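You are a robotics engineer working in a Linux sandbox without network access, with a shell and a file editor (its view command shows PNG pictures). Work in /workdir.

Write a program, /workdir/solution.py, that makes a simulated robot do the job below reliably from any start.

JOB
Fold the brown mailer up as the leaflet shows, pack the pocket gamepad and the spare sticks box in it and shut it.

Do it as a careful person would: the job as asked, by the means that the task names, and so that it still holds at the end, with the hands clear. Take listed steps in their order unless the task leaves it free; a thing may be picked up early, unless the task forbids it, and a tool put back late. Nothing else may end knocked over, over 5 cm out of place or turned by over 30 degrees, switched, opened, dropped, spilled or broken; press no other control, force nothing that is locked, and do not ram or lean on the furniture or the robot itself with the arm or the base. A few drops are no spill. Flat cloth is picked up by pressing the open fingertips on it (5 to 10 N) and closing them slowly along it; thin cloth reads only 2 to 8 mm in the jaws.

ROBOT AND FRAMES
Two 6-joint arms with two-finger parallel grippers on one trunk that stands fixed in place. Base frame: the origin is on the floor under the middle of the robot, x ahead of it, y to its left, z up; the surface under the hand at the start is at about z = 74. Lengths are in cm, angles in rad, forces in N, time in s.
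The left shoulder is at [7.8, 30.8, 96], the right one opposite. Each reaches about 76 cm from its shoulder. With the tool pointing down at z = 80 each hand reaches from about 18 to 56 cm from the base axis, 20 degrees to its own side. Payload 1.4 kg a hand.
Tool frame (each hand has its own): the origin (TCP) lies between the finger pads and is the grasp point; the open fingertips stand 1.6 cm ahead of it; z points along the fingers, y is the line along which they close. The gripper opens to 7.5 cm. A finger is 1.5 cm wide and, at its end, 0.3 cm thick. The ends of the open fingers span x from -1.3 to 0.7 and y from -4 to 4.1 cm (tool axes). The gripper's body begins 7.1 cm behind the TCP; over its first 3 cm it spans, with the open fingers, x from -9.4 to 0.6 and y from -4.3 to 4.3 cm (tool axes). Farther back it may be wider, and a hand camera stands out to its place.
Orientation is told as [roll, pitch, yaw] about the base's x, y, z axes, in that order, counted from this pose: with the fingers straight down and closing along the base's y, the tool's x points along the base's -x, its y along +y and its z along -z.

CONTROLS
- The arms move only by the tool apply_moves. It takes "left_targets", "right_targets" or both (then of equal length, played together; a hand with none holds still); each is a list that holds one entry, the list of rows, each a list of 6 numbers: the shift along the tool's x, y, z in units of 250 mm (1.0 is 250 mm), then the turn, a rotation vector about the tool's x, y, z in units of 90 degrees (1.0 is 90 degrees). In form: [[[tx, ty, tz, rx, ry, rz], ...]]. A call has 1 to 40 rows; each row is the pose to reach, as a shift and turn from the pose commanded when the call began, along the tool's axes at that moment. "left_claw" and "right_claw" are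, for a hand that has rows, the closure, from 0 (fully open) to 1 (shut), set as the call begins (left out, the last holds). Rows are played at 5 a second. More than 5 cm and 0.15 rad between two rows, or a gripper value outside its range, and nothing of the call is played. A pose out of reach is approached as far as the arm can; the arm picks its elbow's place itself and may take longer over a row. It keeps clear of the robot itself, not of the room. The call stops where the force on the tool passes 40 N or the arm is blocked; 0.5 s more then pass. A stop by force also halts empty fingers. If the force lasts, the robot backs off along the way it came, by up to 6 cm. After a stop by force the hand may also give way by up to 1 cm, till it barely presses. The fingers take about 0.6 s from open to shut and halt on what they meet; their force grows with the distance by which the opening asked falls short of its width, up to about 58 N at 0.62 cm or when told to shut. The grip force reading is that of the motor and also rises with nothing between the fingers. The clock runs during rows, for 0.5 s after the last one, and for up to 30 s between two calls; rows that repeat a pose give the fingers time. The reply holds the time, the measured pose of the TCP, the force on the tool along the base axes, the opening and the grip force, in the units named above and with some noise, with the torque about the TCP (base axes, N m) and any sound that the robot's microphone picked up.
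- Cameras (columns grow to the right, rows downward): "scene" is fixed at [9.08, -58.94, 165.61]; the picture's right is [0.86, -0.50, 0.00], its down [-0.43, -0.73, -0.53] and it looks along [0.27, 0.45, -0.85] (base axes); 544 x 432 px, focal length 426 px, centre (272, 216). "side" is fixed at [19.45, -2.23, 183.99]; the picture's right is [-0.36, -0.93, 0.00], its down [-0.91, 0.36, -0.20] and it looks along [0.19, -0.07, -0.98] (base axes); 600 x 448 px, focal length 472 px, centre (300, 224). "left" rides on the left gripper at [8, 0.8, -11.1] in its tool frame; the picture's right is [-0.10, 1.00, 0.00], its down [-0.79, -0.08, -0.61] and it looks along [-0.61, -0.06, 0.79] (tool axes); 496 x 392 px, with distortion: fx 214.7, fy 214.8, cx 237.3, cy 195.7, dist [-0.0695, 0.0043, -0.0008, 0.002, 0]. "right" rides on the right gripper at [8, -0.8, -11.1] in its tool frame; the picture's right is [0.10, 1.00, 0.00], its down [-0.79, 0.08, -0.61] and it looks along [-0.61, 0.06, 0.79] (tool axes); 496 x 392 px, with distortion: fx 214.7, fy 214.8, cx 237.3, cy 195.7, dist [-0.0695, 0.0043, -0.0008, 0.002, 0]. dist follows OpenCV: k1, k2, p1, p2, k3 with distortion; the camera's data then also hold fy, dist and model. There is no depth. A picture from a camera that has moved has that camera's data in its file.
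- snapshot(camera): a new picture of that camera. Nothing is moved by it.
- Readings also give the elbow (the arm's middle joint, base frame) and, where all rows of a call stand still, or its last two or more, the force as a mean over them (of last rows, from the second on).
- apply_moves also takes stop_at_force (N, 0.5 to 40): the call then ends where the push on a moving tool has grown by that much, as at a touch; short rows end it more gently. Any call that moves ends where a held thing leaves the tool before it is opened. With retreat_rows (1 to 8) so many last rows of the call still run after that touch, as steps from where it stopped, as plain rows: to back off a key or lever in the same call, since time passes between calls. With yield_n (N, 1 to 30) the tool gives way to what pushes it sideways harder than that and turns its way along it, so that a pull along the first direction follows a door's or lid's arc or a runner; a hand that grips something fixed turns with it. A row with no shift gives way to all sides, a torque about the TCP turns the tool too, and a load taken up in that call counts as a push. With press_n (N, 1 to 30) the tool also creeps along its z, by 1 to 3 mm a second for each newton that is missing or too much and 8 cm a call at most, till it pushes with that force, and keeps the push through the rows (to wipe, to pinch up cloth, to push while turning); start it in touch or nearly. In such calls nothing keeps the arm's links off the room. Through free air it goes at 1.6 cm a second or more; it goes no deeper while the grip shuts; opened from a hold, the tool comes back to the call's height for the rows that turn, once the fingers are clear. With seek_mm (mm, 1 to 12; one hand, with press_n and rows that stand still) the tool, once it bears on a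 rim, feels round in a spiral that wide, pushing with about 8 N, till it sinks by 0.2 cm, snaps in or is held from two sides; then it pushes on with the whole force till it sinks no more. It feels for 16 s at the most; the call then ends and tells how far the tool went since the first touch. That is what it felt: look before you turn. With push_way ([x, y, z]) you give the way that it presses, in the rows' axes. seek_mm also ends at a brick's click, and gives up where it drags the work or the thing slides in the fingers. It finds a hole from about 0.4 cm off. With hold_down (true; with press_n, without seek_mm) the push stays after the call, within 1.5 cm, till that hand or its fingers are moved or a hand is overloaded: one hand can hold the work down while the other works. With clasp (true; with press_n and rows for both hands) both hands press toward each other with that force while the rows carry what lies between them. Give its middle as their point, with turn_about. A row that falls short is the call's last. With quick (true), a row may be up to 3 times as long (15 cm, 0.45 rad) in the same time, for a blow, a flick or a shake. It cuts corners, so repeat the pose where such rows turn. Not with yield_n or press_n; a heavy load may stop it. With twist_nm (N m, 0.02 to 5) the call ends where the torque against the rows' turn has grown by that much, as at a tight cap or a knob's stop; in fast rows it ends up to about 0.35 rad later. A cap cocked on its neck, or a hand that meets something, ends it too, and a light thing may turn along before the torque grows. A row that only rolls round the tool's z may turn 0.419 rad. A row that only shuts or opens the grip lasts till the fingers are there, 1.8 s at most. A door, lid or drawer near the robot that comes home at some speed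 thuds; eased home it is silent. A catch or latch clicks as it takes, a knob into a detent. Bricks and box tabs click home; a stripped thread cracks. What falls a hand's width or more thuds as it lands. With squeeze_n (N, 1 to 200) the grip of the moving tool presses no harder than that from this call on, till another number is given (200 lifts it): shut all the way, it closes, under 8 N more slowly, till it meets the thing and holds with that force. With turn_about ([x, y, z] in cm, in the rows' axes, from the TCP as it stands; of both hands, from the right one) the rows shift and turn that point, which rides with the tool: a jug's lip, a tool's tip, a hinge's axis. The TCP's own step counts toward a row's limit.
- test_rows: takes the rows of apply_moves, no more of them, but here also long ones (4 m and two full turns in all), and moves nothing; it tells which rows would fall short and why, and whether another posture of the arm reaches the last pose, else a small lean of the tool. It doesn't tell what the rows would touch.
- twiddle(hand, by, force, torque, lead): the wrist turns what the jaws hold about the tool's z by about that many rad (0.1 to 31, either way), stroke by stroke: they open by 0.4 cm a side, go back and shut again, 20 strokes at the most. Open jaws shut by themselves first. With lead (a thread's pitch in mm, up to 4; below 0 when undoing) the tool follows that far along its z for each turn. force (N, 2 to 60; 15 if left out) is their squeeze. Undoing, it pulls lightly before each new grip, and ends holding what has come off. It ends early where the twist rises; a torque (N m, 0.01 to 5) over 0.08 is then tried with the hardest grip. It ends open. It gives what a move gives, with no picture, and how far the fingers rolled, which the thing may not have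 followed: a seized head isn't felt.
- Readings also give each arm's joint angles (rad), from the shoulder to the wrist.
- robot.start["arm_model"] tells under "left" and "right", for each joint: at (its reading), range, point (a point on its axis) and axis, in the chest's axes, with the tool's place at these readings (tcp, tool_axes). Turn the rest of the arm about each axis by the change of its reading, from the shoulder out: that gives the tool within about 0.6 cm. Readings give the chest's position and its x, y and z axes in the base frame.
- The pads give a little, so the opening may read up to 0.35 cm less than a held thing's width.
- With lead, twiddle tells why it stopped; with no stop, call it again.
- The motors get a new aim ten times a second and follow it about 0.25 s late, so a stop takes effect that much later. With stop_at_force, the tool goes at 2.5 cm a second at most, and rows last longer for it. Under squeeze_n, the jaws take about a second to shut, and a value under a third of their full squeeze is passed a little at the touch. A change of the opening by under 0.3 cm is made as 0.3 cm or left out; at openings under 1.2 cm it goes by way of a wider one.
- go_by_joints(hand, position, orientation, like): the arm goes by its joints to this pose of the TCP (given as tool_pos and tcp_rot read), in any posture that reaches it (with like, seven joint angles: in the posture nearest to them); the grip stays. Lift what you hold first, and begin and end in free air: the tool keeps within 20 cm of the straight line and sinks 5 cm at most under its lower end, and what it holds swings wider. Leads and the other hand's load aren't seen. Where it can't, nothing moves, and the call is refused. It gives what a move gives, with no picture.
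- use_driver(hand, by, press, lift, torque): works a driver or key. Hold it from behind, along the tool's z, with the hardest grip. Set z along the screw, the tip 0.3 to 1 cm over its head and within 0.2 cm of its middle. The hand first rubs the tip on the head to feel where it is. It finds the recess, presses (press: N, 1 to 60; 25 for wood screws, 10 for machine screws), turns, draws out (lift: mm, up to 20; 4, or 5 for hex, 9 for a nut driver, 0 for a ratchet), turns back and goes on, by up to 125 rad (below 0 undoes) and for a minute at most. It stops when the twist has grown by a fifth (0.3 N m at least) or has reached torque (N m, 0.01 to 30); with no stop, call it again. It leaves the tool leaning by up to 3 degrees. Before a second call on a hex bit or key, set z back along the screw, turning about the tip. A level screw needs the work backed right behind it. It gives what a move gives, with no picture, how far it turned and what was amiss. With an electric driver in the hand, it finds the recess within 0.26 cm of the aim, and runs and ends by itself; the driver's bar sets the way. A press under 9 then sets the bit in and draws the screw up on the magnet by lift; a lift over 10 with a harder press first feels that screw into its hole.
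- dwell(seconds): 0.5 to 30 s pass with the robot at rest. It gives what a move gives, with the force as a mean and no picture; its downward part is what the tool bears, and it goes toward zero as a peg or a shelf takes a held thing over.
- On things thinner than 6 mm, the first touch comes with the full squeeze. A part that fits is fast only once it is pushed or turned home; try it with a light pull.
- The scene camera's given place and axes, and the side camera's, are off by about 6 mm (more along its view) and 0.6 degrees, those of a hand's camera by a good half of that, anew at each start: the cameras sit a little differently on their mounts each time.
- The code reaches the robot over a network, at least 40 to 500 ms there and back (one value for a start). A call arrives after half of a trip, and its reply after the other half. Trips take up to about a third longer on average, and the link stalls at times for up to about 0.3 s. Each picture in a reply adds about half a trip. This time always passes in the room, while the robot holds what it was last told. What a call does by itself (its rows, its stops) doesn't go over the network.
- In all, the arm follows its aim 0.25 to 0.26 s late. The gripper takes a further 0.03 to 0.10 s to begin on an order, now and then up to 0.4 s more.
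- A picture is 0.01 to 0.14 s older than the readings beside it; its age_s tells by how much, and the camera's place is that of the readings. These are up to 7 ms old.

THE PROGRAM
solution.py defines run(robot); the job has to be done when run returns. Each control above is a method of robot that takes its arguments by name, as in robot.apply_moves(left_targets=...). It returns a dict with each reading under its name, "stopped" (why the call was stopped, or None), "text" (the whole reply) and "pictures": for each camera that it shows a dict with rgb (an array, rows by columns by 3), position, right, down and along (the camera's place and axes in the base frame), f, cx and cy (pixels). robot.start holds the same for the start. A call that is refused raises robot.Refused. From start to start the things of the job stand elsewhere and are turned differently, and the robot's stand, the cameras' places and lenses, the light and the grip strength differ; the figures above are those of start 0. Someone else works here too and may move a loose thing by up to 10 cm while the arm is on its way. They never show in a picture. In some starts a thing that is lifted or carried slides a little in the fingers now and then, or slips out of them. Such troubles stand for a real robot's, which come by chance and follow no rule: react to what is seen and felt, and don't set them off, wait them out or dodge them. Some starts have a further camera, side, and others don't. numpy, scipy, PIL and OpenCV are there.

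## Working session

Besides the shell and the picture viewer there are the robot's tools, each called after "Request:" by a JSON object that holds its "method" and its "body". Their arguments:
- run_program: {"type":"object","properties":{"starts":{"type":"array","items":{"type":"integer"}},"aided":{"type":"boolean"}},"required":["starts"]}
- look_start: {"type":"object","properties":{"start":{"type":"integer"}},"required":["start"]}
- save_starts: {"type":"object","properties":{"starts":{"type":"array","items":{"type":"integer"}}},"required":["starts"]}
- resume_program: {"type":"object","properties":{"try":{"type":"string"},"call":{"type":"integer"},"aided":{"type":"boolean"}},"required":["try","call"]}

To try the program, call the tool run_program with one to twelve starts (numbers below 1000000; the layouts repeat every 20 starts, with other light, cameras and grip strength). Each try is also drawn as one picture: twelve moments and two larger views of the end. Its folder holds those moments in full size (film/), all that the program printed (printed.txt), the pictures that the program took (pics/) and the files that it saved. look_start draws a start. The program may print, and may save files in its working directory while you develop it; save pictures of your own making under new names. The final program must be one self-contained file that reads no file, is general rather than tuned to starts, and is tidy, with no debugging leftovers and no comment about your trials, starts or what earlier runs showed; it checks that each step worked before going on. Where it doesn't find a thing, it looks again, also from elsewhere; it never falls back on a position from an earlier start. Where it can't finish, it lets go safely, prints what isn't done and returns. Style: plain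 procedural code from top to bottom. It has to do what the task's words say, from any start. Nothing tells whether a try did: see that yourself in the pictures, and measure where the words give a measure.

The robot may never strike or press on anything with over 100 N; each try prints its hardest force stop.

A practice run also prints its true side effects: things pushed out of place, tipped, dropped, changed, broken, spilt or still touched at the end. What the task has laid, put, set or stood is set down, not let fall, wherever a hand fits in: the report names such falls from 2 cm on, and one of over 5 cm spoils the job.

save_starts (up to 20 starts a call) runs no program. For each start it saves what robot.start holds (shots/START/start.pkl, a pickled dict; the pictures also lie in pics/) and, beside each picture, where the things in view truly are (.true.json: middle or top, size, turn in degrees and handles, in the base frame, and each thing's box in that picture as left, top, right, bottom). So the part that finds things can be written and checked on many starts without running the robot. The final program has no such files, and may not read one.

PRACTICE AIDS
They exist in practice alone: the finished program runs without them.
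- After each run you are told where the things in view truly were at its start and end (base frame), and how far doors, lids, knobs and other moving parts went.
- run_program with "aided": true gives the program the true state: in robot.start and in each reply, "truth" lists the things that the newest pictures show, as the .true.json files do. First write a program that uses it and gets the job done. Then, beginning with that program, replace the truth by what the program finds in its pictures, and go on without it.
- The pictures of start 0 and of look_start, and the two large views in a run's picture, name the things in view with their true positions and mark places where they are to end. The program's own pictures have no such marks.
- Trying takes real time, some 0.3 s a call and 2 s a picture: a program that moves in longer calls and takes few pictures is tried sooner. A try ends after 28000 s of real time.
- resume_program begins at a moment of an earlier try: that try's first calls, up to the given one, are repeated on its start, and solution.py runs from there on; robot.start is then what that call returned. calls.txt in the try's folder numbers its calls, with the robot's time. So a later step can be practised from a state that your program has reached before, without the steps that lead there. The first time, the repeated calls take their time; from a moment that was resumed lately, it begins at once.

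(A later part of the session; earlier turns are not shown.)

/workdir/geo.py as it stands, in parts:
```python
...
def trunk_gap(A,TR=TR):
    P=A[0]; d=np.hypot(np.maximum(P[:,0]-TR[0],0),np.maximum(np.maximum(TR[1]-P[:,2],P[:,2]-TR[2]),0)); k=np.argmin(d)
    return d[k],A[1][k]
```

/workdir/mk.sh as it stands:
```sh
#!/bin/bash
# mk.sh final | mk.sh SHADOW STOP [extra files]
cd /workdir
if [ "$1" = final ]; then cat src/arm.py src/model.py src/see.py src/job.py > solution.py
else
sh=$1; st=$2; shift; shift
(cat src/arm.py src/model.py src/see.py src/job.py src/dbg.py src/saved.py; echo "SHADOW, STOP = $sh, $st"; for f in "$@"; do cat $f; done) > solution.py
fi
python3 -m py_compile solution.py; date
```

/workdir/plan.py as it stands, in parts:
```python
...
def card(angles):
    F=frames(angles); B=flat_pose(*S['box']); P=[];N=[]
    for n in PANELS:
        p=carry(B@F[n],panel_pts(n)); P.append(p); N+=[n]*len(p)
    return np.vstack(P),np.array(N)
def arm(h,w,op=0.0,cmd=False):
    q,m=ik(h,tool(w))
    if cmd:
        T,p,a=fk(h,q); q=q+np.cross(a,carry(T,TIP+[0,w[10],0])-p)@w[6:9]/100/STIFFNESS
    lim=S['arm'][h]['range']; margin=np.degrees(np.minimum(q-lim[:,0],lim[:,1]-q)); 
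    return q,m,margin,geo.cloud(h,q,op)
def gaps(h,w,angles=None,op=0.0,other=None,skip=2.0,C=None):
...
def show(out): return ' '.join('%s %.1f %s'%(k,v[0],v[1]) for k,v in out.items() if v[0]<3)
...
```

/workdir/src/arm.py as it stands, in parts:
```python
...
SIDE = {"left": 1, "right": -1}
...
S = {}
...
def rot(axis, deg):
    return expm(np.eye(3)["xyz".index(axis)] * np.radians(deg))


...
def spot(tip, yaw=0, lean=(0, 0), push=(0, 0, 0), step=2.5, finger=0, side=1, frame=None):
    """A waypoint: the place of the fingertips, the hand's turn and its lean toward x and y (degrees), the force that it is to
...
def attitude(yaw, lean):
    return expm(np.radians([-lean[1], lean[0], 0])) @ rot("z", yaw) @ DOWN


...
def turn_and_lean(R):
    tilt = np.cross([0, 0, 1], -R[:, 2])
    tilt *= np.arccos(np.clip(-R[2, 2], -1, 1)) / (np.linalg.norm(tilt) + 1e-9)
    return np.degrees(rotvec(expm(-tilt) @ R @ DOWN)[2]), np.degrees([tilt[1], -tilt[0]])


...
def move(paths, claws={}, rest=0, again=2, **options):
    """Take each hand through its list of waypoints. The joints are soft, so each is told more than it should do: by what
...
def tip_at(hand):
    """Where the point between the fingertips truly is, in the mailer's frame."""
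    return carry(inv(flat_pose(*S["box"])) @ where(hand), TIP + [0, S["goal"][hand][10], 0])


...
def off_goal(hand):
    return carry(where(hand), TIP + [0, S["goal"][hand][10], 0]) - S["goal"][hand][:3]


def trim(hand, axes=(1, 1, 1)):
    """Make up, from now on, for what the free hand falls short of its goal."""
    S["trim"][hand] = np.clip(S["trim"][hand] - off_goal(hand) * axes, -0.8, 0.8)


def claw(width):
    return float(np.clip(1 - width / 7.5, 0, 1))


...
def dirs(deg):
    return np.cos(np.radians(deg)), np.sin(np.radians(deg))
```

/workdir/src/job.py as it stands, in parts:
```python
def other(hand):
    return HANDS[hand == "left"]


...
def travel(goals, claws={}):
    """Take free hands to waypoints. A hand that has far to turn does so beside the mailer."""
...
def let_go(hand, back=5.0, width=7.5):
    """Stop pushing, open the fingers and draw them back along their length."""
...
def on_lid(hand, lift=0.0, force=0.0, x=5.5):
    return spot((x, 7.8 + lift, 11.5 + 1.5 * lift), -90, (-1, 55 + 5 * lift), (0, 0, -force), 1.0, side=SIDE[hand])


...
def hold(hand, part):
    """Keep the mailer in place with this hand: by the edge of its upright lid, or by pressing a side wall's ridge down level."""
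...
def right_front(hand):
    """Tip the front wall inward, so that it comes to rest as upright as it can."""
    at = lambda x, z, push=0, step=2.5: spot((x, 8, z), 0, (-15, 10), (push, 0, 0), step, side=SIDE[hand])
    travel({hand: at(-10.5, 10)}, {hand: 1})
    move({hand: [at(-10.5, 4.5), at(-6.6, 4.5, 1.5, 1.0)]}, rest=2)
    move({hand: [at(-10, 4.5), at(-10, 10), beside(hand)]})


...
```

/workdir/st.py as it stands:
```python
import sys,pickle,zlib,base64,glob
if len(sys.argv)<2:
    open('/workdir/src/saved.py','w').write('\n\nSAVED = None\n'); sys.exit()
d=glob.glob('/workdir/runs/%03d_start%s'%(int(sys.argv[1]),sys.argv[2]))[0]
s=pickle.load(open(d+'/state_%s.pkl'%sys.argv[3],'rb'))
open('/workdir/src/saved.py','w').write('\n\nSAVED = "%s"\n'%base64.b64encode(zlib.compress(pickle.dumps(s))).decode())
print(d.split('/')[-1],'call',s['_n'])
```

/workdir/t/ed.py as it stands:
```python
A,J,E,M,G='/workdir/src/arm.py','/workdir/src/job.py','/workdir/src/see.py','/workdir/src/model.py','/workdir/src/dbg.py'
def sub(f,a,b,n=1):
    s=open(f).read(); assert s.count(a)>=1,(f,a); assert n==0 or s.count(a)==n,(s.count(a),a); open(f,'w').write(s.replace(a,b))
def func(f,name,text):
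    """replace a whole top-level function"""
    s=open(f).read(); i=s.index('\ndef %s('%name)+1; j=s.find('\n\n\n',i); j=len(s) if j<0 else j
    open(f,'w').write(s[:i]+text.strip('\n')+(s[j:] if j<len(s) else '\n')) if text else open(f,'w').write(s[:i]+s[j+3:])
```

```bash
cd /workdir; ls runs | tail -20; cat runs/063_start16/log.txt | cut -c1-230
```

```text
058_start2
058_start4
058_start7
058_start9
059_start0
059_start1
059_start10
059_start12
059_start13
059_start15
059_start16
059_start18
059_start2
059_start4
059_start7
059_start9
060_start13
061_start13
062_start16
063_start16
2 342 travel:702<right_front:1080 BOX(35.7,4.0,-1.0,0.0) err(0.3,0.1,0.4) GAM(57.1,39.0,74.8,-34.0,0.0) STI(58.4,-20.0,75.0,-87.0,0.0) back=89 backL=87 backR=88 front=73 frontL=80 frontR=83 lid=2 | l(-10.1,7.9,9.5) off(0.4,-0.1,-0
3 345 right_front:1081<do_job:1520  front=92 | l(-7.0,8.1,4.3) off(-0.4,0.1,-0.2) F(-6,2,6) w0.00 
4 347 right_front:1082<do_job:1520  front=83 | l(-1.0,23.3,14.5) off(0.2,0.3,-0.5) F(-4,-1,-1) w0.00 
5 348 travel:702<raise_side:1535   | l(-2.7,25.0,7.5) off(0.3,-0.0,-0.5) F(-0,-1,2) w0.00 
6 350 raise_side:1536<do_job:1521 BOX(35.8,3.7,-2.0,7.0) err(0.2,0.4,1.4) back=84 outerR=2 | l(-2.9,25.0,1.6) off(0.1,0.0,-0.4) F(0,-0,2) w0.00 r(5.3,-8.6,12.9) off(-0.2,0.2,-0.1) F(3,0,-1) w0.23 
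7 352 raise_side:1538<do_job:1521 BOX(36.3,3.0,-2.0,6.0) err(-0.3,1.1,1.4) innerL=4 outerL=6 topL=4 | l(-2.2,20.9,2.8) off(0.8,0.3,0.2) F(1,5,-1) w0.00 
8 353 raise_side:1539<do_job:1521 BOX(36.0,3.3,-2.0,0.0) err(-0.0,0.8,1.4) back=90 innerL=12 outerL=15 outerR=1 topL=13 | r(5.2,-7.9,11.3) off(-0.3,-0.1,-0.2) F(-2,-5,14) w0.23 l(-2.3,20.1,4.3) off(0.7,0.4,0.1) F(3,5,-0) w0.00 
9 355 raise_side:1541<do_job:1521  frontL=82 innerL=6 outerL=57 topL=14 | l(-2.4,14.5,9.1) off(0.6,0.0,0.2) F(3,2,-1) w0.00 
10 356 raise_side:1542<do_job:1521  outerL=62 topL=13 | l(-2.4,13.7,8.6) off(0.6,-0.1,0.2) F(0,2,2) w2.00 
11 357 raise_side:1543<do_job:1521  frontL=84 innerL=4 outerL=67 topL=12 | l(-2.6,13.0,7.8) off(0.4,-0.1,0.2) F(-1,1,2) w3.89 
12 358 raise_side:1544<do_job:1521  frontL=86 outerL=77 | l(-2.6,11.6,8.2) off(0.4,0.1,0.2) F(-0,2,-2) w3.89 
13 359 raise_side:1546<do_job:1521  backL=89 frontL=88 outerL=86 | l(-2.8,10.4,8.4) off(0.2,0.0,0.2) F(1,2,-0) w3.89 
MARK r call 13
14 360 latch_side:1560<do_job:1522  frontL=90 innerL=10 outerL=90 topL=21 | l(-2.9,8.7,9.2) off(0.1,-1.3,0.9) F(-3,4,-1) w3.86 
15 360 latch_side:1560<do_job:1522  front=80 innerL=12 topL=32 | l(-2.9,7.9,8.8) off(0.1,-1.5,0.6) F(-1,3,1) w3.86 
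16 361 latch_side:1560<do_job:1522  topL=43 | l(-2.9,7.5,8.4) off(0.0,-1.3,0.5) F(-0,3,4) w3.89 
17 362 latch_side:1560<do_job:1522  frontL=92 innerL=17 topL=52 | l(-3.0,7.2,7.8) off(0.0,-1.1,0.3) F(0,2,5) w3.91 
18 363 latch_side:1560<do_job:1522  frontL=90 innerL=20 outerL=88 topL=72 | l(-3.0,7.2,6.9) off(0.0,-0.9,-0.0) F(2,1,6) w3.91 
19 363 latch_side:1560<do_job:1522  innerL=32 outerL=87 topL=79 | l(-3.0,7.5,6.2) off(-0.0,-0.5,-0.1) F(1,-3,6) w3.93 
20 364 latch_side:1560<do_job:1522  front=81 innerL=56 topL=76 | l(-3.0,7.7,5.5) off(0.0,-0.4,-0.3) F(2,-3,5) w3.93 
21 366 latch_side:1561<do_job:1522 BOX(35.9,3.6,-2.0,0.0) err(0.1,-0.1,1.4) innerL=58 topL=74 | l(-3.3,8.0,5.4) off(-0.3,0.1,-0.6) F(2,-1,1) w2.76 
22 368 latch_side:1562<do_job:1522  innerL=84 outerL=89 | l(-3.3,7.6,2.7) off(-0.3,0.0,-0.1) F(-2,2,3) w2.71 
23 369 latch_side:1563<do_job:1522  innerL=111 topL=69 | l(-3.3,9.9,2.6) off(-0.3,0.4,-0.2) F(0,-1,-1) w0.85 
24 371 latch_side:1565<do_job:1522   | l(-3.2,9.8,2.7) off(-0.2,0.4,-0.1) F(-1,1,12) w0.92 
25 372 latch_side:1565<do_job:1522   | l(-3.3,9.7,2.3) off(-0.3,0.3,-0.5) F(1,-1,12) w0.92 
26 373 latch_side:1565<do_job:1522  front=82 innerL=109 topL=71 | l(-3.5,9.8,1.6) off(-0.5,0.3,-1.2) F(2,-2,12) w0.92 
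27 374 let_go:726<latch_side:1568 BOX(35.9,3.6,-2.0,2.0) err(0.1,-0.1,1.4) back=91 topL=67 | l(-3.4,9.7,2.4) off(-0.0,-0.1,-0.4) F(3,-3,-3) w1.24 
28 375 let_go:727<latch_side:1568 BOX(35.9,3.6,-2.0,0.0) err(0.1,-0.1,1.4) back=89 innerL=98 topL=61 | l(-3.0,9.5,3.0) off(0.4,-0.2,0.2) F(-0,-0,-2) w2.97 
29 376 let_go:728<latch_side:1568  backL=87 frontL=81 innerL=64 outerL=51 topL=40 | l(-5.2,9.7,9.6) off(0.1,-0.1,0.0) F(-0,1,-3) w2.97 
30 378 travel:702<look:766   | l(-0.8,23.1,14.4) off(0.5,0.1,-0.6) F(-2,-1,-0) w2.97 
  LOOK [0] share 0.62 box (37.0,2.5,-3.7) err (1.23,-1.14,-2.74) back=91/89 front=68/82 FIXBOX FIXinnerL FIXfront FIXouterL FIXtopL
END 378.9
```

```bash
cd /workdir; awk '/STAGE 12/,/STAGE 14/' runs/059_start13/log.txt | cut -c1-230
```

```text
STAGE 12 latch the left side wall call 232
  TRY 1
233 431 travel:693<right_front:1060   | l(-10.6,7.9,9.9) off(-0.1,-0.1,-0.1) F(0,1,2) w0.00 
234 434 right_front:1061<fold_side:1123  front=92 | l(-6.9,8.1,4.7) off(-0.3,0.1,0.2) F(-6,3,4) w0.00 
235 437 right_front:1062<fold_side:1123  front=83 | l(-1.2,23.0,15.0) off(-0.1,0.1,0.0) F(0,-1,-0) w0.00 
236 438 travel:693<raise_side:1080   | l(-3.2,25.4,8.0) off(-0.2,0.4,-0.0) F(-1,-1,1) w0.00 
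237 440 raise_side:1081<fold_side:1124 BOX(37.3,1.4,-4.0,7.0) err(-0.3,0.1,1.4) back=84 outerR=2 | l(-3.1,25.1,1.9) off(-0.1,0.1,-0.1) F(2,0,1) w0.00 r(5.8,-8.7,12.7) off(0.3,0.1,-0.3) F(3,1,-0) w0.24 
238 441 raise_side:1083<fold_side:1124 BOX(37.8,0.6,-4.0,6.0) err(-0.8,0.9,1.4) innerL=4 outerL=6 topL=4 | l(-2.7,20.9,2.8) off(0.3,0.3,0.2) F(2,4,-2) w0.00 
239 443 raise_side:1084<fold_side:1124 BOX(37.5,0.9,-4.0,0.0) err(-0.5,0.6,1.4) back=90 innerL=12 lid=1 outerL=16 outerR=1 topL=12 | r(5.8,-8.2,11.6) off(0.3,-0.4,0.1) F(0,-4,16) w0.24 l(-2.7,19.9,4.3) off(0.3,0.3,0.1) F(2,4,-1) w
240 446 raise_side:1085<fold_side:1124  innerL=6 outerL=68 topL=7 | l(-2.7,12.7,9.8) off(0.3,-0.2,0.2) F(5,2,-0) w0.00 
241 447 raise_side:1086<fold_side:1124  innerL=5 outerL=72 topL=5 | l(-2.7,12.4,9.8) off(0.3,-0.2,0.1) F(1,-0,2) w2.59 
242 448 raise_side:1087<fold_side:1124  backL=88 frontL=86 outerL=74 | l(-2.8,12.0,9.8) off(0.2,-0.2,0.1) F(-0,0,1) w5.18 
243 450 raise_side:1089<fold_side:1124  backL=90 frontL=90 innerL=15 outerL=90 topL=71 | l(-3.1,6.2,7.1) off(-0.1,0.2,-0.4) F(-2,1,4) w5.21 
244 452 latch_side:1106<fold_side:1125  topL=76 | l(-3.2,6.6,6.8) off(-0.2,-0.3,-0.1) F(-0,-2,5) w3.92 
245 453 latch_side:1107<fold_side:1125  topL=82 | l(-3.0,7.2,6.7) off(-0.0,-0.6,-0.0) F(2,-2,4) w2.76 
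246 455 latch_side:1108<fold_side:1125  innerL=66 outerL=89 topL=91 | l(-3.4,6.9,2.6) off(-0.5,-0.7,-0.2) F(-3,2,3) w2.73 
247 457 latch_side:1109<fold_side:1125  back=88 innerL=107 lid=3 topL=73 | l(-3.5,9.2,2.8) off(-0.5,-0.3,-0.0) F(1,-1,-1) w0.88 
248 458 latch_side:1111<fold_side:1125   | l(-3.4,9.0,2.7) off(-0.5,-0.4,-0.1) F(-1,-1,12) w0.91 
249 460 latch_side:1111<fold_side:1125  front=86 innerL=100 topL=80 | l(-3.5,9.0,2.5) off(-0.5,-0.5,-0.3) F(1,-1,15) w0.94 heard: click, click 
250 461 let_go:717<latch_side:1114   | l(-3.5,9.1,2.4) off(-0.2,0.0,-0.4) F(3,-1,-2) w1.33 
251 462 let_go:718<latch_side:1114   | l(-3.1,8.8,2.9) off(0.2,-0.3,0.1) F(-0,1,-2) w3.04 
252 464 let_go:719<latch_side:1114   | l(-5.4,8.9,9.6) off(-0.1,-0.1,0.0) F(3,-2,-2) w3.04 
253 465 travel:693<look:757   | l(-1.1,23.0,14.9) off(-0.0,-0.0,-0.1) F(-0,-2,-1) w3.04 
  LOOK [44] share 0.97 box (37.8,0.5,-4.4) err (0.43,-0.57,-0.42) innerL=90/99 lid=2/3 outerL=100/90 topL=100/80 FIXBOX FIXinnerL FIXtopL FIXouterL FIXfront
STAGE 13 latch the right side wall call 255
  TRY 1
256 468 let_go:717<release:1001 BOX(37.0,1.1,-5.0,0.0) err(0.4,0.0,1.0) lid=1 | r(5.4,-7.9,10.3) off(-0.2,-0.4,-1.2) F(-2,0,-1) w0.66 
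257 469 let_go:718<release:1001   | r(6.1,-7.3,11.6) off(0.5,0.1,0.1) F(0,2,-2) w7.49 
258 471 let_go:719<release:1001   | r(5.8,-15.7,17.4) off(0.1,-0.1,0.1) F(2,1,-2) w7.49 
259 472 travel:693<release:1006   | r(-1.2,-22.1,15.1) off(0.2,0.1,0.1) F(3,-1,0) w7.49 
260 476 travel:693<look:757   | l(-1.7,22.9,15.0) off(-0.1,-0.0,-0.0) F(-3,1,-1) w3.04 r(-1.6,-22.1,14.8) off(-0.1,0.0,-0.2) F(-0,1,1) w7.49 
  LOOK [45, 46] share 0.99 box (37.0,0.9,-4.2) err (0.02,-0.19,0.82) lid=0/1
264 483 travel:693<hold:1017   | l(6.6,16.1,17.1) off(-0.2,0.1,-0.1) F(-6,-1,-2) w7.46 
265 484 hold:1019<fold_side:1118   | l(7.1,7.7,11.6) off(0.1,-0.1,0.1) F(1,1,1) w7.46 
266 486 hold:1020<fold_side:1118   | l(6.1,7.8,11.3) off(0.1,-0.0,-0.2) F(3,1,-1) w2.45 
267 487 hold:1021<fold_side:1118   | l(5.6,7.8,11.3) off(0.1,-0.0,-0.2) F(3,0,-0) w0.24 
268 488 hold:1024<fold_side:1118   | l(5.7,7.7,11.3) off(0.1,-0.1,-0.2) F(4,1,10) w0.24 
269 489 travel:693<look:757   | r(-1.5,-22.2,14.9) off(-0.1,0.0,-0.1) F(3,2,-1) w7.49 
  LOOK [47] share 0.99 box (36.9,1.0,-3.8) err (0.00,-0.12,0.18) lid=0/1
272 492 travel:693<raise_side:1080   | r(-3.2,-25.0,7.9) off(-0.2,0.1,-0.1) F(0,1,1) w0.00 
273 494 raise_side:1081<fold_side:1124 BOX(37.2,1.4,-3.0,4.0) err(-0.3,-0.4,-0.8)  | r(-3.3,-24.9,1.9) off(-0.3,0.1,-0.1) F(-1,0,2) w0.00 l(5.8,8.9,12.8) off(0.3,0.1,-0.2) F(2,-0,-2) w0.24 
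274 496 raise_side:1083<fold_side:1124 BOX(37.5,1.8,-3.0,4.0) err(-0.6,-0.8,-0.8) innerR=2 outerR=5 topR=3 | r(-2.8,-20.8,2.8) off(0.1,-0.2,0.2) F(1,-1,-3) w0.00 
275 498 raise_side:1084<fold_side:1124 BOX(37.2,1.5,-3.0,0.0) err(-0.3,-0.5,-0.8) back=89 innerR=9 outerR=19 topR=10 | l(5.8,8.0,11.3) off(0.3,0.1,-0.2) F(2,2,12) w0.21 r(-3.0,-19.9,4.3) off(-0.0,-0.2,0.1) F(0,-2,-2) w0.00 
276 500 raise_side:1085<fold_side:1124  frontR=87 innerR=6 outerR=66 topR=7 | r(-2.9,-13.1,9.7) off(0.1,-0.3,0.2) F(-1,-2,-2) w0.00 
277 501 raise_side:1086<fold_side:1124  outerR=71 topR=6 | r(-2.7,-12.5,9.9) off(0.3,0.0,0.2) F(0,1,2) w2.59 
278 502 raise_side:1087<fold_side:1124  innerR=4 outerR=73 | r(-2.6,-12.3,9.8) off(0.4,-0.2,0.1) F(0,-1,1) w5.18 
279 504 raise_side:1089<fold_side:1124  backR=90 frontR=90 innerR=12 outerR=90 topR=72 | r(-2.9,-6.3,7.2) off(0.0,-0.4,-0.3) F(1,-1,4) w5.21 
280 505 latch_side:1106<fold_side:1125  outerR=82 topR=93 | r(-3.0,-7.2,6.5) off(0.0,-0.3,-0.4) F(-1,0,4) w3.92 
281 506 latch_side:1107<fold_side:1125  innerR=14 topR=92 | r(-2.9,-7.8,6.4) off(0.1,0.0,-0.3) F(3,3,1) w2.76 
282 509 latch_side:1108<fold_side:1125  front=88 innerR=55 outerR=89 topR=98 | r(-3.0,-6.8,3.0) off(0.1,0.8,0.2) F(-3,-1,3) w2.73 
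283 511 latch_side:1109<fold_side:1125  innerR=104 topR=76 | r(-3.1,-9.1,3.1) off(-0.0,0.4,0.3) F(3,4,-1) w0.88 
284 512 latch_side:1111<fold_side:1125  innerR=101 topR=79 | r(-3.0,-9.0,3.2) off(0.0,0.5,0.4) F(-0,1,12) w0.94 
285 514 latch_side:1111<fold_side:1125  innerR=99 topR=81 | r(-3.0,-9.0,2.9) off(-0.0,0.5,0.1) F(0,1,16) w0.94 heard: click, click 
286 515 let_go:717<latch_side:1114  innerR=97 topR=82 | r(-3.2,-9.1,2.3) off(-0.2,0.0,-0.5) F(-0,-1,-2) w1.23 
287 516 let_go:718<latch_side:1114   | r(-2.9,-8.8,2.9) off(0.2,0.2,0.1) F(0,-0,-2) w3.04 
288 518 let_go:719<latch_side:1114   | r(-5.1,-9.2,9.6) off(-0.1,-0.1,0.1) F(0,-1,-3) w3.04 
289 519 travel:693<look:757   | r(-1.8,-22.3,14.9) off(-0.2,-0.1,-0.1) F(-3,1,-1) w3.04 
  LOOK [48] share 0.99 box (37.3,1.5,-2.3) err (0.28,0.08,0.68) innerR=90/97 lid=0/1 outerR=119/90 topR=90/82 FIXouterR
STAGE 14 let go of the lid call 291
```

```bash
cd /workdir; cat > t/e1.py <<'EOF'
import sys; sys.path.insert(0,'/workdir/t')
from ed import *
func(J,'at_side','''
def at_side(hand, y, z, lean, push=(0, 0), step=1.5, finger=0.0):
    """A waypoint for a hand that works on its side wall, with its jaws across the wall."""
    yaw, lean = turn_and_lean(rot("x", -lean) @ attitude(0, (np.interp(y, [13, 18], [-16, -8]), 0)))
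    return spot((-3.0, y, z), yaw, lean, (0, *push), step, finger, SIDE[hand])
''')
func(J,'raise_side','''
def raise_side(hand):
    """The hand on the lid tips the mailer, so that this one gets under the side flap and raises it."""
    at = lambda *a, **k: at_side(hand, *a, **k)

    def raising(angle, width=0.0):
        c, s = dirs(angle)
        r = np.interp(angle, [0, 35, 90], [11.6, 10.0, 9.2])
        return at(9.82 + r * c, 0.3 + r * s, np.interp(angle, [40, 80], [48, 54]), (-0.8 * s, 0.8 * c), finger=-width / 2)

    holder = other(hand)
    travel({hand: at(25, 8, 40)}, {hand: 1})
    move({hand: [at(25, 4, 48, step=2.5), at(25, 2, 48)], holder: [on_lid(holder), on_lid(holder, 1)]})
    trim(hand)
    move({hand: [at(24.5, 1.2, 48), at(21.6, 1.2, 48), raising(12)]})
    move({holder: [on_lid(holder), on_lid(holder, 0, 9)], hand: [raising(16), raising(22)]})
    S["box"] = S["box"] + rot("z", S["box"][2]) @ (0, 0.6 * SIDE[holder], 0)  # it comes down a little nearer to the holding hand
    move({hand: [raising(a) for a in (35, 50, 62)]})
    move({hand: [raising(65, 1.9)]}, {hand: claw(1.9)})
    move({hand: [raising(68, 3.8)]}, {hand: claw(3.8)})
    move({hand: [raising(78, 3.8)]})
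''')
func(J,'gather_side','')
func(J,'latch_side','''
def latch_side(hand):
    """With the outer fingertip on the outer wall, the flat of the inner finger bends the flap over and presses the ridge hard:
    the tabs only reach their slots once its outer crease has given. The hand then turns upright, pinches the walls over the
    ears and draws the inner one down till its tabs click."""
    at = lambda z, lean, push=(0, 0), step=1.0, y=9.97, width=3.8: at_side(hand, y, z, lean, push, step, width / 2)
    trim(hand, (1, 0, 1))
    move({hand: [at(5.6, 54, (-1.5, 0), y=11.5)]})
    move({hand: [at(5.0, 54, (-3, -1))]})
    move({hand: [at(4.0, 54, (-2, -3), 0.5)]})
    move({hand: [at(3.0, 54, (-2, -7), 0.5)]})
    move({hand: [at(2.7, 54, (-3, -14))]})
    move({hand: [at(2.6, 54, (-3, -20))]}, rest=10)
    move({hand: [at(2.8, 54, (-1, -5))]})
    move({hand: [at(2.8, 30, (-1, -3))]})
    move({hand: [at(2.8, 0, (-1, -1))]})
    move({hand: [at(2.8, 0, width=2.4)]}, {hand: claw(2.4)})
    move({hand: [at(2.8, 0, width=1.0)]}, {hand: 1}, rest=5, squeeze_n=8)
    for squeeze, push in ((8, 8), (8, 12), (12, 16)):
        if S["clicks"] or tip_at(hand)[2] < 1.2:
            break
        move({hand: [at(2.8, 0, (0, -push), width=1.0)]}, {hand: 1}, rest=2, squeeze_n=squeeze)
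    S["goal"][hand][2] += min(off_goal(hand)[2], 0)
    let_go(hand, 7, 3.0)
''')
func(J,'fold_side','''
def fold_side(hand):
    hold(other(hand), "lid")
    S["clicks"] = 0
    if S["angles"]["outer" + hand[0].upper()] > 25:
        travel({hand: at_side(hand, 17, 5.2, 54, finger=1.9)}, {hand: claw(3.8)})
    else:
        if S["angles"]["outer" + other(hand)[0].upper()] < 25:
            right_front(hand)
        raise_side(hand)
    latch_side(hand)
''')
EOF
python3 t/e1.py; for w in 37.5,0,0 36.5,4,-3 38.5,-4,3; do W=$w python3 mock.py 16 latch_side,raise_side; done
```

```text
set gamepad [ 57.1  39.  -34. ] -> [ 38.7   0.7 -90. ]
set sticks box [ 58.4 -20.  -87. ] -> [38.7 -0.7 90. ]
layout 16 mock: time 608 calls 266
  NEAR latch_side:1123<fold_side:1147 left trunk 0.7 caml
  NEAR latch_side:1124<fold_side:1147 left trunk 0.0 caml
  NEAR latch_side:1124<fold_side:1147 right trunk 0.0 camr
set gamepad [ 57.1  39.  -34. ] -> [ 37.7   4.6 -93. ]
set sticks box [ 58.4 -20.  -87. ] -> [37.7  3.2 87. ]
layout 16 mock: time 607 calls 266
  NEAR latch_side:1122<fold_side:1147 right trunk 0.6 camr
  NEAR latch_side:1123<fold_side:1147 right trunk 0.0 camr
  NEAR latch_side:1124<fold_side:1147 left trunk 0.0 caml
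  NEAR latch_side:1124<fold_side:1147 right trunk 0.0 stick
  NEAR latch_side:1125<fold_side:1147 right trunk 0.3 camr
  NEAR latch_side:1133<fold_side:1147 left trunk 1.3 caml
  NEAR latch_side:1133<fold_side:1147 right trunk 0.4 camr
set gamepad [ 57.1  39.  -34. ] -> [ 39.7  -3.2 -87. ]
set sticks box [ 58.4 -20.  -87. ] -> [39.7 -4.6 93. ]
layout 16 mock: time 609 calls 266
  NEAR latch_side:1123<fold_side:1147 left trunk 1.4 caml
  NEAR latch_side:1124<fold_side:1147 left trunk 0.0 caml
  NEAR latch_side:1125<fold_side:1147 left trunk 0.0 caml
```

```bash
cd /workdir; cat geo.py; cat plan.py | head -60
```

```text
import numpy as np
from scipy.spatial import ConvexHull, cKDTree
import lib0 as L
from lib0 import pose,carry,inv,fk,S,rot
def surf(V,d=0.5):
    V=np.array(V,float); out=[]
    for t in ConvexHull(V).simplices:
        a,b,c=V[t]; n=int(max(np.linalg.norm(a-b),np.linalg.norm(a-c),np.linalg.norm(b-c))/d)+1
        i,j=np.meshgrid(np.arange(n+1),np.arange(n+1)); k=i+j<=n
        out.append(a+np.outer(i[k]/n,b-a)+np.outer(j[k]/n,c-a))
    P=np.vstack(out); _,u=np.unique(np.round(P/(d*0.8)).astype(int),axis=0,return_index=True)
    return np.vstack([P[u],V])
def box(x,y,z): return [(a,b,c) for a in x for b in y for c in z]
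def cyl(ax,c,r,lo,hi):
    t=np.arange(12)*np.pi/6; o=[]
    for e in (lo,hi):
        P=np.zeros((12,3)); P[:,(ax+1)%3]=r*np.cos(t); P[:,(ax+2)%3]=r*np.sin(t); P[:,ax]=e; o.append(P+c)
    return np.vstack(o)
FING=[[(.55,0,1.6),(-.5,0,1.6),(.55,.2,1.6),(-.5,.2,1.6),(.6,0,-1),(.6,.7,-1),(-2.5,0,-1),(-2.5,.3,-1)],
      [(.6,0,-1),(.6,.7,-1),(-2.5,0,-1),(-2.5,.3,-1),(.6,0,-5.2),(.6,2.5,-5.2),(-5.6,0,-5.2),(-5.6,2.2,-5.2)],
      box((-9,.6),(0,2.5),(-5.2,-6.3))]
BODY={'plate':box((-8.6,-.3),(-4.2,4.2),(-6.8,-8.8)),'motor':cyl(2,(-4.4,0,0),2.9,-8.8,-19.3),
      'stick':box((-2,8.5),(-.5,.5),(-11.8,-12.8))}
def camera(h): return carry(pose((8.9,.8*L.SIDE[h],-12.2),rot('y',-37.6)),box((-1.25,1.25),(-1.25,1.25),(-1.25,1.25)))
L5={'j6':cyl(0,(0,0,-7.4),3,3.5,8.6),'j5':cyl(1,(0,0,0),3.1,-3.6,3.6),'neck':box((-1,4.5),(-3,3),(0,-4.5))}
FORE={'fore':box((0,22),(-3.2,3.2),(-2.3,2.3))}
_c={}
def pieces(h,q,opening=0.0,T=None):
    N,p,a=fk(h,q)
    G=np.eye(4) if T is None else T@inv(N)
    out={}
    for k,V in enumerate(FING):
        for s in (1,-1): out['f%d%+d'%(k,s)]=(N@pose((0,s*opening/2,0),np.diag([1,s,1])),V)
    for k,V in BODY.items(): out[k]=(N,V)
    out['cam'+h[0]]=(N,camera(h))
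    x=a[4]*L.SIDE[h]; y=a[3]; F=pose(p[3],np.c_[x,y,np.cross(x,y)])
    for k,V in L5.items(): out[k]=(F,V)
    x=p[2]-p[3]; x/=np.linalg.norm(x); x=L.expm(a[3]*0.2)@x
    out['fore']=(pose(p[3],np.c_[x,y,np.cross(x,y)]),FORE['fore'])
    return {k:(G@F,V) for k,(F,V) in out.items()}
def cloud(h,q,opening=0.0,T=None):
    P=[];N=[]
    for k,(F,V) in pieces(h,q,opening,T).items():
        if k not in _c: _c[k]=surf(V,0.3 if k[:2]=='f0' else 0.6)
        P.append(carry(F,_c[k])); N+=[k]*len(_c[k])
    return np.vstack(P),np.array(N)
def arm_gap(A,B):
    d,i=cKDTree(B[0]).query(A[0],distance_upper_bound=8); k=np.argmin(d)
    return (d[k],A[1][k],B[1][i[k]]) if np.isfinite(d[k]) else (8,'','')
TR=[16.0,78.5,85.3]
def trunk_gap(A,TR=TR):
    P=A[0]; d=np.hypot(np.maximum(P[:,0]-TR[0],0),np.maximum(np.maximum(TR[1]-P[:,2],P[:,2]-TR[2]),0)); k=np.argmin(d)
    return d[k],A[1][k]
import pickle, numpy as np, cv2, itertools
import lib0 as L, geo
from lib0 import *
np.set_printoptions(precision=1,suppress=True,linewidth=200)
class R: start=pickle.load(open('/workdir/shots/12/start.pkl','rb'))
begin(R); S['box']=np.array([35.,0,0])
for h in HANDS: S['errors'][h]=S['errors'][h]*0
_pp={}
def panel_pts(n,d=0.35):
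    if n not in _pp:
        o=np.array(PANELS[n][3],np.float32); lo,hi=o.min(0),o.max(0)
        g=np.array([(x,y) for x in np.linspace(lo[0],hi[0],int((hi[0]-lo[0])/d)+2) for y in np.linspace(lo[1],hi[1],int((hi[1]-lo[1])/d)+2)])
        g=g[[cv2.pointPolygonTest(o,(float(x),float(y)),True)>-0.02 for x,y in g]]
        _pp[n]=np.c_[g,np.full(len(g),0.15)]
    return _pp[n]
def card(angles):
    F=frames(angles); B=flat_pose(*S['box']); P=[];N=[]
    for n in PANELS:
        p=carry(B@F[n],panel_pts(n)); P.append(p); N+=[n]*len(p)
    return np.vstack(P),np.array(N)
def arm(h,w,op=0.0,cmd=False):
    q,m=ik(h,tool(w))
    if cmd:
        T,p,a=fk(h,q); q=q+np.cross(a,carry(T,TIP+[0,w[10],0])-p)@w[6:9]/100/STIFFNESS
    lim=S['arm'][h]['range']; margin=np.degrees(np.minimum(q-lim[:,0],lim[:,1]-q)); 
    return q,m,margin,geo.cloud(h,q,op)
def gaps(h,w,angles=None,op=0.0,other=None,skip=2.0,C=None):
    q,m,margin,A=arm(h,w,op)
    out={'reach':(-m if m>0.1 else margin.min()/5,'J%d'%margin.argmin())}
    out['trunk']=geo.trunk_gap(A)
    T=tool(w); depth=1.6-carry(inv(T),A[0])[:,2]
    far=depth>skip
    k=np.argmin(np.where(depth>4,A[0][:,2],99)); out['table']=(A[0][k,2]-74.3,A[1][k])
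    if angles is not None or C is not None:
        C=card(angles) if C is None else C
        d,a,b=geo.arm_gap((A[0][far],A[1][far]),C); out['card']=(d-0.15,a+'/'+b)
    if other is not None:
        d,a,b=geo.arm_gap(A,other); out['arms']=(d-1,a+'/'+b)
    return out,A,q
def show(out): return ' '.join('%s %.1f %s'%(k,v[0],v[1]) for k,v in out.items() if v[0]<3)
def report(ws,angles=None,ops={},tag='',skip=2.0):
    C=card(angles) if angles is not None else None; A=None; txt=[]
    for h,w in ws.items():
        o,A,q=gaps(h,w,None,ops.get(h,0),A,skip,C); txt.append(h[0]+': '+show(o))
    print(tag,' | '.join(txt))
def draw(ws,angles,ops={},views=((-90,0),(0,0),(-90,89),(-135,30)),sc=9,centre=None):
    P=[card(angles)[0]]; names=card(angles)[1]; ids=np.array([list(PANELS).index(n) for n in names])
    col=[np.c_[60+ids*37%60,130+ids*53%70,190+ids*29%50]]
    for h,w in ws.items():
        A=arm(h,w,ops.get(h,0))[3]; P.append(A[0]); k=np.array([sum(map(ord,n))*31%70 for n in A[1]])
        col.append(np.c_[k+(170 if h=='left' else 40),k+70,k+(40 if h=='left' else 170)])
    P=np.vstack(P)-(np.r_[S['box'][:2],84] if centre is None else centre); col=np.vstack(col); ims=[]
    for az,el in views:
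        a,e=np.radians([az,el]); r=np.array([np.cos(a),np.sin(a),0]); f=np.array([-np.sin(a)*np.cos(e),np.cos(a)*np.cos(e),-np.sin(e)]); u=np.cross(r,f)
        im=np.full((340,460,3),255,np.uint8)
        for i in np.argsort(-P@f): cv2.circle(im,(int(230+sc*P[i]@r),int(200-sc*P[i]@u)),2,tuple(int(c) for c in col[i]),-1)
        ims.append(im)
    return np.hstack(ims)
def save(ims): cv2.imwrite('/workdir/t/a.png',np.vstack(ims))
```

```bash
cd /workdir; cat > t/p1.py <<'EOF'
import sys; sys.path.insert(0,'/workdir')
from plan import *
import solution as P
A=dict(front=84,back=90,frontL=90,backL=90,frontR=85,backR=85,outerL=90,topL=100,innerL=30,lid=1)
def w(X,lx,phi,yaw,push,z=2.6,h='left'):
    y,l=P.turn_and_lean(rot('x',-phi)@P.attitude(0,(0,0))@rot('y',-lx) if 0 else rot('x',-phi)@P.attitude(yaw,(lx,0)))
    return spot((X,9.97,z),y,l,(0,*push),1,1.9,SIDE[h])
for box in ((37.5,0,0),(36.5,-4,3),(36.5,4,-3)):
  S['box']=np.array(box,float); C=card(A)
  for X,lx in ((-3,-16),(-3,-10),(-3,-5),(-3.8,-5),(-3.8,0),(-1.5,-16),(0,-24),(1,-32),(2,-40)):
    for phi in (54,46):
        ww=w(X,lx,phi,0,(-3,-20)); q,m,mar,Ac=arm('left',ww,3.8,cmd=True)
        o,_,_=gaps('left',ww,None,3.8,None,4.5,C)
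        cam=Ac[0][Ac[1]=='caml']
        print(box,X,lx,phi,'cmd trunk %.1f %s'%geo.trunk_gap(Ac),cam.min(0),cam.max(0),'margin',mar.min().round(),mar.argmin(),'|',show(o))
EOF
python3 t/p1.py
```

```text
(37.5, 0, 0) -3 -16 54 cmd trunk 0.0 caml [15.97 17.1  79.5 ] [19.89 21.24 83.81] margin 28.0 2 | card 1.6 f2-1/wingL
(37.5, 0, 0) -3 -16 46 cmd trunk 0.0 caml [15.7  16.64 80.74] [19.57 20.62 85.04] margin 30.0 2 | card 1.6 f2-1/wingL
(37.5, 0, 0) -3 -10 54 cmd trunk 2.0 caml [17.96 17.96 79.72] [21.76 22.13 84.02] margin 35.0 2 | card 0.7 f2-1/wingL
(37.5, 0, 0) -3 -10 46 cmd trunk 1.8 caml [17.82 17.26 81.1 ] [21.58 21.27 85.39] margin 37.0 2 | card 0.7 f2-1/wingL
(37.5, 0, 0) -3 -5 54 cmd trunk 3.7 caml [19.74 18.71 79.77] [23.42 22.88 84.06] margin 42.0 2 | card 0.1 f2-1/wingL
(37.5, 0, 0) -3 -5 46 cmd trunk 3.7 caml [19.68 17.8  81.24] [23.32 21.81 85.53] margin 43.0 2 | card 0.1 f2-1/wingL
(37.5, 0, 0) -3.8 -5 54 cmd trunk 3.0 caml [19.   18.71 79.9 ] [22.68 22.89 84.19] margin 40.0 2 | card 0.8 f2-1/wingL
(37.5, 0, 0) -3.8 -5 46 cmd trunk 2.9 caml [18.93 17.81 81.37] [22.57 21.82 85.66] margin 41.0 2 | card 0.8 f2-1/wingL
(37.5, 0, 0) -3.8 0 54 cmd trunk 4.9 caml [20.89 19.47 79.84] [24.4  23.61 84.12] margin 47.0 2 | card 0.2 f2-1/wingL
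(37.5, 0, 0) -3.8 0 46 cmd trunk 4.9 caml [20.86 18.34 81.38] [24.36 22.33 85.66] margin 48.0 2 | card 0.2 f2-1/wingL
(37.5, 0, 0) -1.5 -16 54 cmd trunk 1.3 caml [17.32 17.06 79.27] [21.24 21.2  83.57] margin 32.0 2 | card 0.1 f2-1/wingL
(37.5, 0, 0) -1.5 -16 46 cmd trunk 1.1 caml [17.08 16.58 80.51] [20.95 20.56 84.82] margin 34.0 2 | card 0.1 f2-1/wingL
(37.5, 0, 0) 0 -24 54 cmd trunk 0.2 caml [16.23 15.93 78.47] [20.25 19.98 82.78] margin 27.0 2 | card 0.1 f2-1/wingL
(37.5, 0, 0) 0 -24 46 cmd trunk 0.0 caml [15.84 15.71 79.52] [19.81 19.62 83.83] margin 29.0 2 | card -0.1 f2-1/wingL
(37.5, 0, 0) 1 -32 54 cmd trunk 0.0 caml [14.96 14.89 77.38] [19.01 18.82 81.7 ] margin 23.0 2 | card 0.7 f2-1/wingL
(37.5, 0, 0) 1 -32 46 cmd trunk 0.0 caml [14.43 14.92 78.22] [18.44 18.71 82.53] margin 24.0 2 | card 0.4 f2-1/wingL
(37.5, 0, 0) 2 -40 54 cmd trunk 0.0 caml [13.99 13.94 75.87] [18.04 17.71 80.2 ] margin 19.0 2 | table 2.9 f1+1 card 1.2 f1-1/topL
(37.5, 0, 0) 2 -40 46 cmd trunk 0.0 stick [13.39 14.19 76.53] [17.39 17.84 80.83] margin 20.0 2 | card 0.9 f2-1/wingL
(36.5, -4, 3) -3 -16 54 cmd trunk 0.0 stick [13.56 13.26 79.31] [17.57 17.32 83.61] margin 24.0 2 | trunk 2.4 caml card 1.6 f2-1/wingL
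(36.5, -4, 3) -3 -16 46 cmd trunk 0.0 stick [13.47 12.85 80.43] [17.42 16.73 84.71] margin 27.0 2 | trunk 2.5 caml card 1.6 f2-1/wingL
(36.5, -4, 3) -3 -10 54 cmd trunk 0.0 caml [15.42 13.82 79.7 ] [19.36 17.94 83.99] margin 30.0 2 | card 0.7 f2-1/wingL
(36.5, -4, 3) -3 -10 46 cmd trunk 0.0 caml [15.43 13.22 80.94] [19.32 17.16 85.22] margin 33.0 2 | card 0.7 f2-1/wingL
(36.5, -4, 3) -3 -5 54 cmd trunk 1.1 caml [17.07 14.33 79.87] [20.92 18.48 84.15] margin 36.0 2 | card 0.1 f2-1/wingL
(36.5, -4, 3) -3 -5 46 cmd trunk 1.2 caml [17.16 13.57 81.2 ] [20.97 17.55 85.46] margin 38.0 2 | card 0.1 f2-1/wingL
(36.5, -4, 3) -3.8 -5 54 cmd trunk 0.3 caml [16.33 14.31 79.98] [20.18 18.46 84.26] margin 34.0 2 | card 0.8 f2-1/wingL
(36.5, -4, 3) -3.8 -5 46 cmd trunk 0.4 caml [16.41 13.57 81.31] [20.22 17.54 85.58] margin 37.0 2 | card 0.8 f2-1/wingL
(36.5, -4, 3) -3.8 0 54 cmd trunk 2.1 caml [18.06 14.85 80.02] [21.8  19.01 84.29] margin 40.0 2 | card 0.2 f2-1/wingL
(36.5, -4, 3) -3.8 0 46 cmd trunk 2.2 caml [18.21 13.94 81.43] [21.91 17.92 85.68] margin 42.0 2 | card 0.2 f2-1/wingL
(36.5, -4, 3) -1.5 -16 54 cmd trunk 0.0 caml [14.91 13.24 79.12] [18.93 17.3  83.42] margin 28.0 2 | card 0.1 f2-1/wingL
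(36.5, -4, 3) -1.5 -16 46 cmd trunk 0.0 caml [14.84 12.81 80.25] [18.8  16.69 84.53] margin 30.0 2 | card 0.1 f2-1/wingL
(36.5, -4, 3) 0 -24 54 cmd trunk 0.0 caml [13.96 12.49 78.08] [18.03 16.44 82.4 ] margin 24.0 2 | card 0.1 f2-1/wingL
(36.5, -4, 3) 0 -24 46 cmd trunk 0.0 caml [13.78 12.28 79.07] [17.79 16.05 83.35] margin 26.0 2 | card -0.1 f2-1/wingL
(36.5, -4, 3) 1 -32 54 cmd trunk 0.0 stick [12.84 11.79 76.69] [16.91 15.58 81.02] margin 20.0 2 | card 0.7 f2-1/wingL
(36.5, -4, 3) 1 -32 46 cmd trunk 0.0 stick [12.58 11.8  77.55] [16.6  15.42 81.82] margin 22.0 2 | card 0.4 f2-1/wingL
(36.5, -4, 3) 2 -40 54 cmd trunk 0.0 caml [12.07 11.13 74.88] [16.11 14.74 79.19] margin 18.0 2 | reach 2.7 J3 table 2.9 f1+1 card 1.2 f1-1/topL
(36.5, -4, 3) 2 -40 46 cmd trunk 0.0 stick [11.8  11.32 75.64] [15.78 14.78 79.87] margin 20.0 2 | card 0.9 f2-1/wingL
(36.5, 4, -3) -3 -16 54 cmd trunk 0.8 caml [16.77 21.46 79.64] [20.54 25.65 83.94] margin 31.0 2 | card 1.6 f2-1/wingL
(36.5, 4, -3) -3 -16 46 cmd trunk 0.3 caml [16.32 20.81 81.02] [20.05 24.86 85.34] margin 31.0 2 | card 1.6 f2-1/wingL
(36.5, 4, -3) -3 -10 54 cmd trunk 2.9 caml [18.9  22.6  79.75] [22.5  26.79 84.06] margin 39.0 2 | card 0.7 f2-1/wingL
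(36.5, 4, -3) -3 -10 46 cmd trunk 2.6 caml [18.55 21.65 81.28] [22.14 25.69 85.59] margin 38.0 2 | card 0.7 f2-1/wingL
(36.5, 4, -3) -3 -5 54 cmd trunk 4.7 caml [20.74 23.51 79.72] [24.32 27.67 84.02] margin 46.0 2 | card 0.1 f2-1/wingL
(36.5, 4, -3) -3 -5 46 cmd trunk 4.5 caml [20.46 22.32 81.34] [24.02 26.33 85.65] margin 45.0 2 | card 0.1 f2-1/wingL
(36.5, 4, -3) -3.8 -5 54 cmd trunk 4.0 caml [20.02 23.56 79.84] [23.61 27.72 84.14] margin 44.0 2 | card 0.8 f2-1/wingL
(36.5, 4, -3) -3.8 -5 46 cmd trunk 3.7 caml [19.72 22.37 81.47] [23.28 26.38 85.78] margin 43.0 2 | card 0.8 f2-1/wingL
(36.5, 4, -3) -3.8 0 54 cmd trunk 5.9 caml [21.88 24.39 79.68] [25.57 28.49 83.98] margin 48.0 4 | card 0.2 f2-1/wingL
(36.5, 4, -3) -3.8 0 46 cmd trunk 5.6 caml [21.62 22.97 81.4 ] [25.26 26.95 85.7 ] margin 50.0 2 | card 0.2 f2-1/wingL
(36.5, 4, -3) -1.5 -16 54 cmd trunk 2.1 caml [18.1  21.37 79.41] [21.87 25.55 83.72] margin 34.0 2 | card 0.1 f2-1/wingL
(36.5, 4, -3) -1.5 -16 46 cmd trunk 1.7 caml [17.68 20.71 80.8 ] [21.42 24.75 85.11] margin 34.0 2 | card 0.1 f2-1/wingL
(36.5, 4, -3) 0 -24 54 cmd trunk 0.9 caml [16.87 19.8  78.79] [20.79 23.92 83.09] margin 28.0 2 | card 0.1 f2-1/wingL
(36.5, 4, -3) 0 -24 46 cmd trunk 0.3 caml [16.29 19.48 79.95] [20.17 23.49 84.27] margin 29.0 2 | card -0.1 f2-1/wingL
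(36.5, 4, -3) 1 -32 54 cmd trunk 0.0 caml [15.53 18.38 77.94] [19.52 22.4  82.25] margin 22.0 2 | card 0.7 f2-1/wingL
(36.5, 4, -3) 1 -32 46 cmd trunk 0.0 caml [14.76 18.34 78.85] [18.72 22.27 83.18] margin 23.0 2 | card 0.4 f2-1/wingL
(36.5, 4, -3) 2 -40 54 cmd trunk 0.0 caml [14.5  17.08 76.73] [18.5  20.97 81.04] margin 18.0 2 | table 2.9 f1+1 card 1.2 f1-1/topL
(36.5, 4, -3) 2 -40 46 cmd trunk 0.0 stick [13.6  17.29 77.38] [17.58 21.1  81.71] margin 18.0 2 | card 0.9 f2-1/wingL
```

```bash
cd /workdir; cat > t/e2.py <<'EOF'
import sys; sys.path.insert(0,'/workdir/t')
from ed import *
sub(J,'attitude(0, (np.interp(y, [13, 18], [-16, -8]), 0)))','attitude(0, (np.interp(lean, [0, 50], [-9, -4]), 0)))')
sub(J,'return spot((-3.0, y, z), yaw, lean, (0, *push), step, finger','return spot((-3.5, y, z), yaw, lean, (0, *push), step, finger')
EOF
python3 t/e2.py; for w in 37.5,0,0 36.5,4,-3 38.5,-4,3; do W=$w python3 mock.py 16 latch_side,raise_side; done; python3 st.py 59 16 12; ./mk.sh 1 13
```

```text
set gamepad [ 57.1  39.  -34. ] -> [ 38.7   0.7 -90. ]
set sticks box [ 58.4 -20.  -87. ] -> [38.7 -0.7 90. ]
layout 16 mock: time 608 calls 266
set gamepad [ 57.1  39.  -34. ] -> [ 37.7   4.6 -93. ]
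set sticks box [ 58.4 -20.  -87. ] -> [37.7  3.2 87. ]
layout 16 mock: time 607 calls 266
  NEAR latch_side:1124<fold_side:1147 right trunk 0.3 camr
set gamepad [ 57.1  39.  -34. ] -> [ 39.7  -3.2 -87. ]
set sticks box [ 58.4 -20.  -87. ] -> [39.7 -4.6 93. ]
layout 16 mock: time 609 calls 266
059_start16 call 203
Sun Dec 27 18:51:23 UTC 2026
```

Request:
{"method": "resume_program", "body": {"try": "059_start16", "call": 203, "aided": true}}

```text
start 16: the program ran to its end; ended at 563 s after 167 calls; force stops 1, the hardest at 42 N; side effects: none; picture: runs/064_start16/film.png
truly, at the start (base frame, cm): brown mailer middle [42.1, 11.4, 74.1], turned -109.0 degrees; pocket gamepad middle [57.1, 39.0, 74.8], turned -34.0 degrees; brown mailer inside top [42.5, 11.3, 74.3], turned -109.0 degrees; spare sticks box middle [58.4, -20.0, 75.0], turned -87.0 degrees; battery cell middle [56.3, -39.4, 74.9], turned -90.0 degrees; battery cell middle [60.3, -39.4, 74.9], turned -90.0 degrees; brown mailer left front ear middle [37.9, 25.6, 74.1], turned to -0.0 degrees (shut 90.0, open 0.0); inner parts tray middle [61.5, -39.4, 74.4], turned -90.0 degrees; lower shell middle [58.1, -57.0, 75.8], turned -90.0 degrees; speaker middle [63.7, -39.4, 74.9], turned -90.0 degrees; brown mailer right inner wall middle [35.5, -7.4, 74.1], turned to 0.0 degrees (shut 90.0, open 0.0); brown mailer left inner wall middle [48.7, 30.2, 74.1], turned to 0.0 degrees (shut 90.0, open 0.0); brown mailer left wall top middle [47.6, 27.0, 74.1], turned to 0.0 degrees (shut 90.0, open 0.0); rumble motor middle [67.1, -42.0, 75.4], turned -90.0 degrees; brown mailer left outer wall middle [46.4, 23.7, 74.1], turned to -0.0 degrees (shut 90.0, open 0.0); rumble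 motor middle [67.1, -36.8, 75.4], turned -90.0 degrees
truly, at the end (base frame, cm): brown mailer middle [33.0, 3.9, 74.1], turned -99.0 degrees; pocket gamepad middle [57.1, 39.0, 74.8], turned -34.0 degrees; brown mailer inside top [33.4, 3.9, 74.3], turned -99.0 degrees; spare sticks box middle [58.4, -20.0, 75.0], turned -87.0 degrees; brown mailer right lid wing middle [38.1, -8.0, 85.9], turned to 0.9 degrees (shut 90.0, open 0.0); brown mailer left wall top middle [35.0, 16.9, 79.8], turned to 45.0 degrees (shut 90.0, open 0.0); brown mailer right inner wall middle [29.9, -15.7, 74.3], turned to 0.4 degrees (shut 90.0, open 0.0); brown mailer left lid wing middle [41.6, 13.7, 85.9], turned to -1.3 degrees (shut 90.0, open 0.0); brown mailer left inner wall middle [34.5, 13.9, 81.0], turned to 61.5 degrees (shut 90.0, open 0.0); brown mailer right wall top middle [30.4, -12.4, 74.2], turned to 0.6 degrees (shut 90.0, open 0.0); brown mailer right front ear middle [27.0, -5.1, 77.9], turned to 82.9 degrees (shut 90.0, open 0.0); brown mailer right back ear middle [35.1, -6.1, 77.5], turned to 87.2 degrees (shut 90.0, open 0.0); brown mailer left outer wall middle [34.8, 15.3, 76.8], turned to 57.5 degrees (shut 90.0, open 0.0); brown mailer right outer wall middle [31.0, -8.9, 74.2], turned to 0.4 degrees (shut 90.0, open 0.0); brown mailer left front ear middle [30.0, 14.4, 77.9], turned to 80.0 degrees (shut 90.0, open 0.0); brown mailer left back ear middle [38.0, 12.8, 77.5], turned to 87.7 degrees (shut 90.0, open 0.0)
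truly, parts that move: brown mailer left front ear turns from 90 (shut) to 0 (open) degrees: -0 at the start, -0 to 134.6 on the way, 80 at the end; brown mailer right inner wall turns from 90 (shut) to 0 (open) degrees: 0 at the start, 0 to 0.4 on the way, 0.4 at the end; brown mailer left inner wall turns from 90 (shut) to 0 (open) degrees: 0 at the start, -0.1 to 108.3 on the way, 61.5 at the end; brown mailer left wall top turns from 90 (shut) to 0 (open) degrees: 0 at the start, 0 to 90.1 on the way, 45 at the end; brown mailer left outer wall turns from 90 (shut) to 0 (open) degrees: -0 at the start, -0 to 101.4 on the way, 57.5 at the end; brown mailer right lid wing turns from 90 (shut) to 0 (open) degrees: 0.1 at the start, -3.9 to 3.9 on the way, 0.9 at the end; brown mailer lid turns from 90 (shut) to 0 (open) degrees: 2.1 at the start, 1.3 to 16.2 on the way, 4.8 at the end; brown mailer right back ear turns from 90 (shut) to 0 (open) degrees: 87.5 at the start, 87.2 to 87.5 on the way, 87.2 at the end
latch the left side wall: stopped in row 2 (left hand): the force on the tool passed its limit at 42 N (the readings are from after the stop); the commanded pose is now the measured one; trying again
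The job isn't done: couldn't latch the left side wall
```

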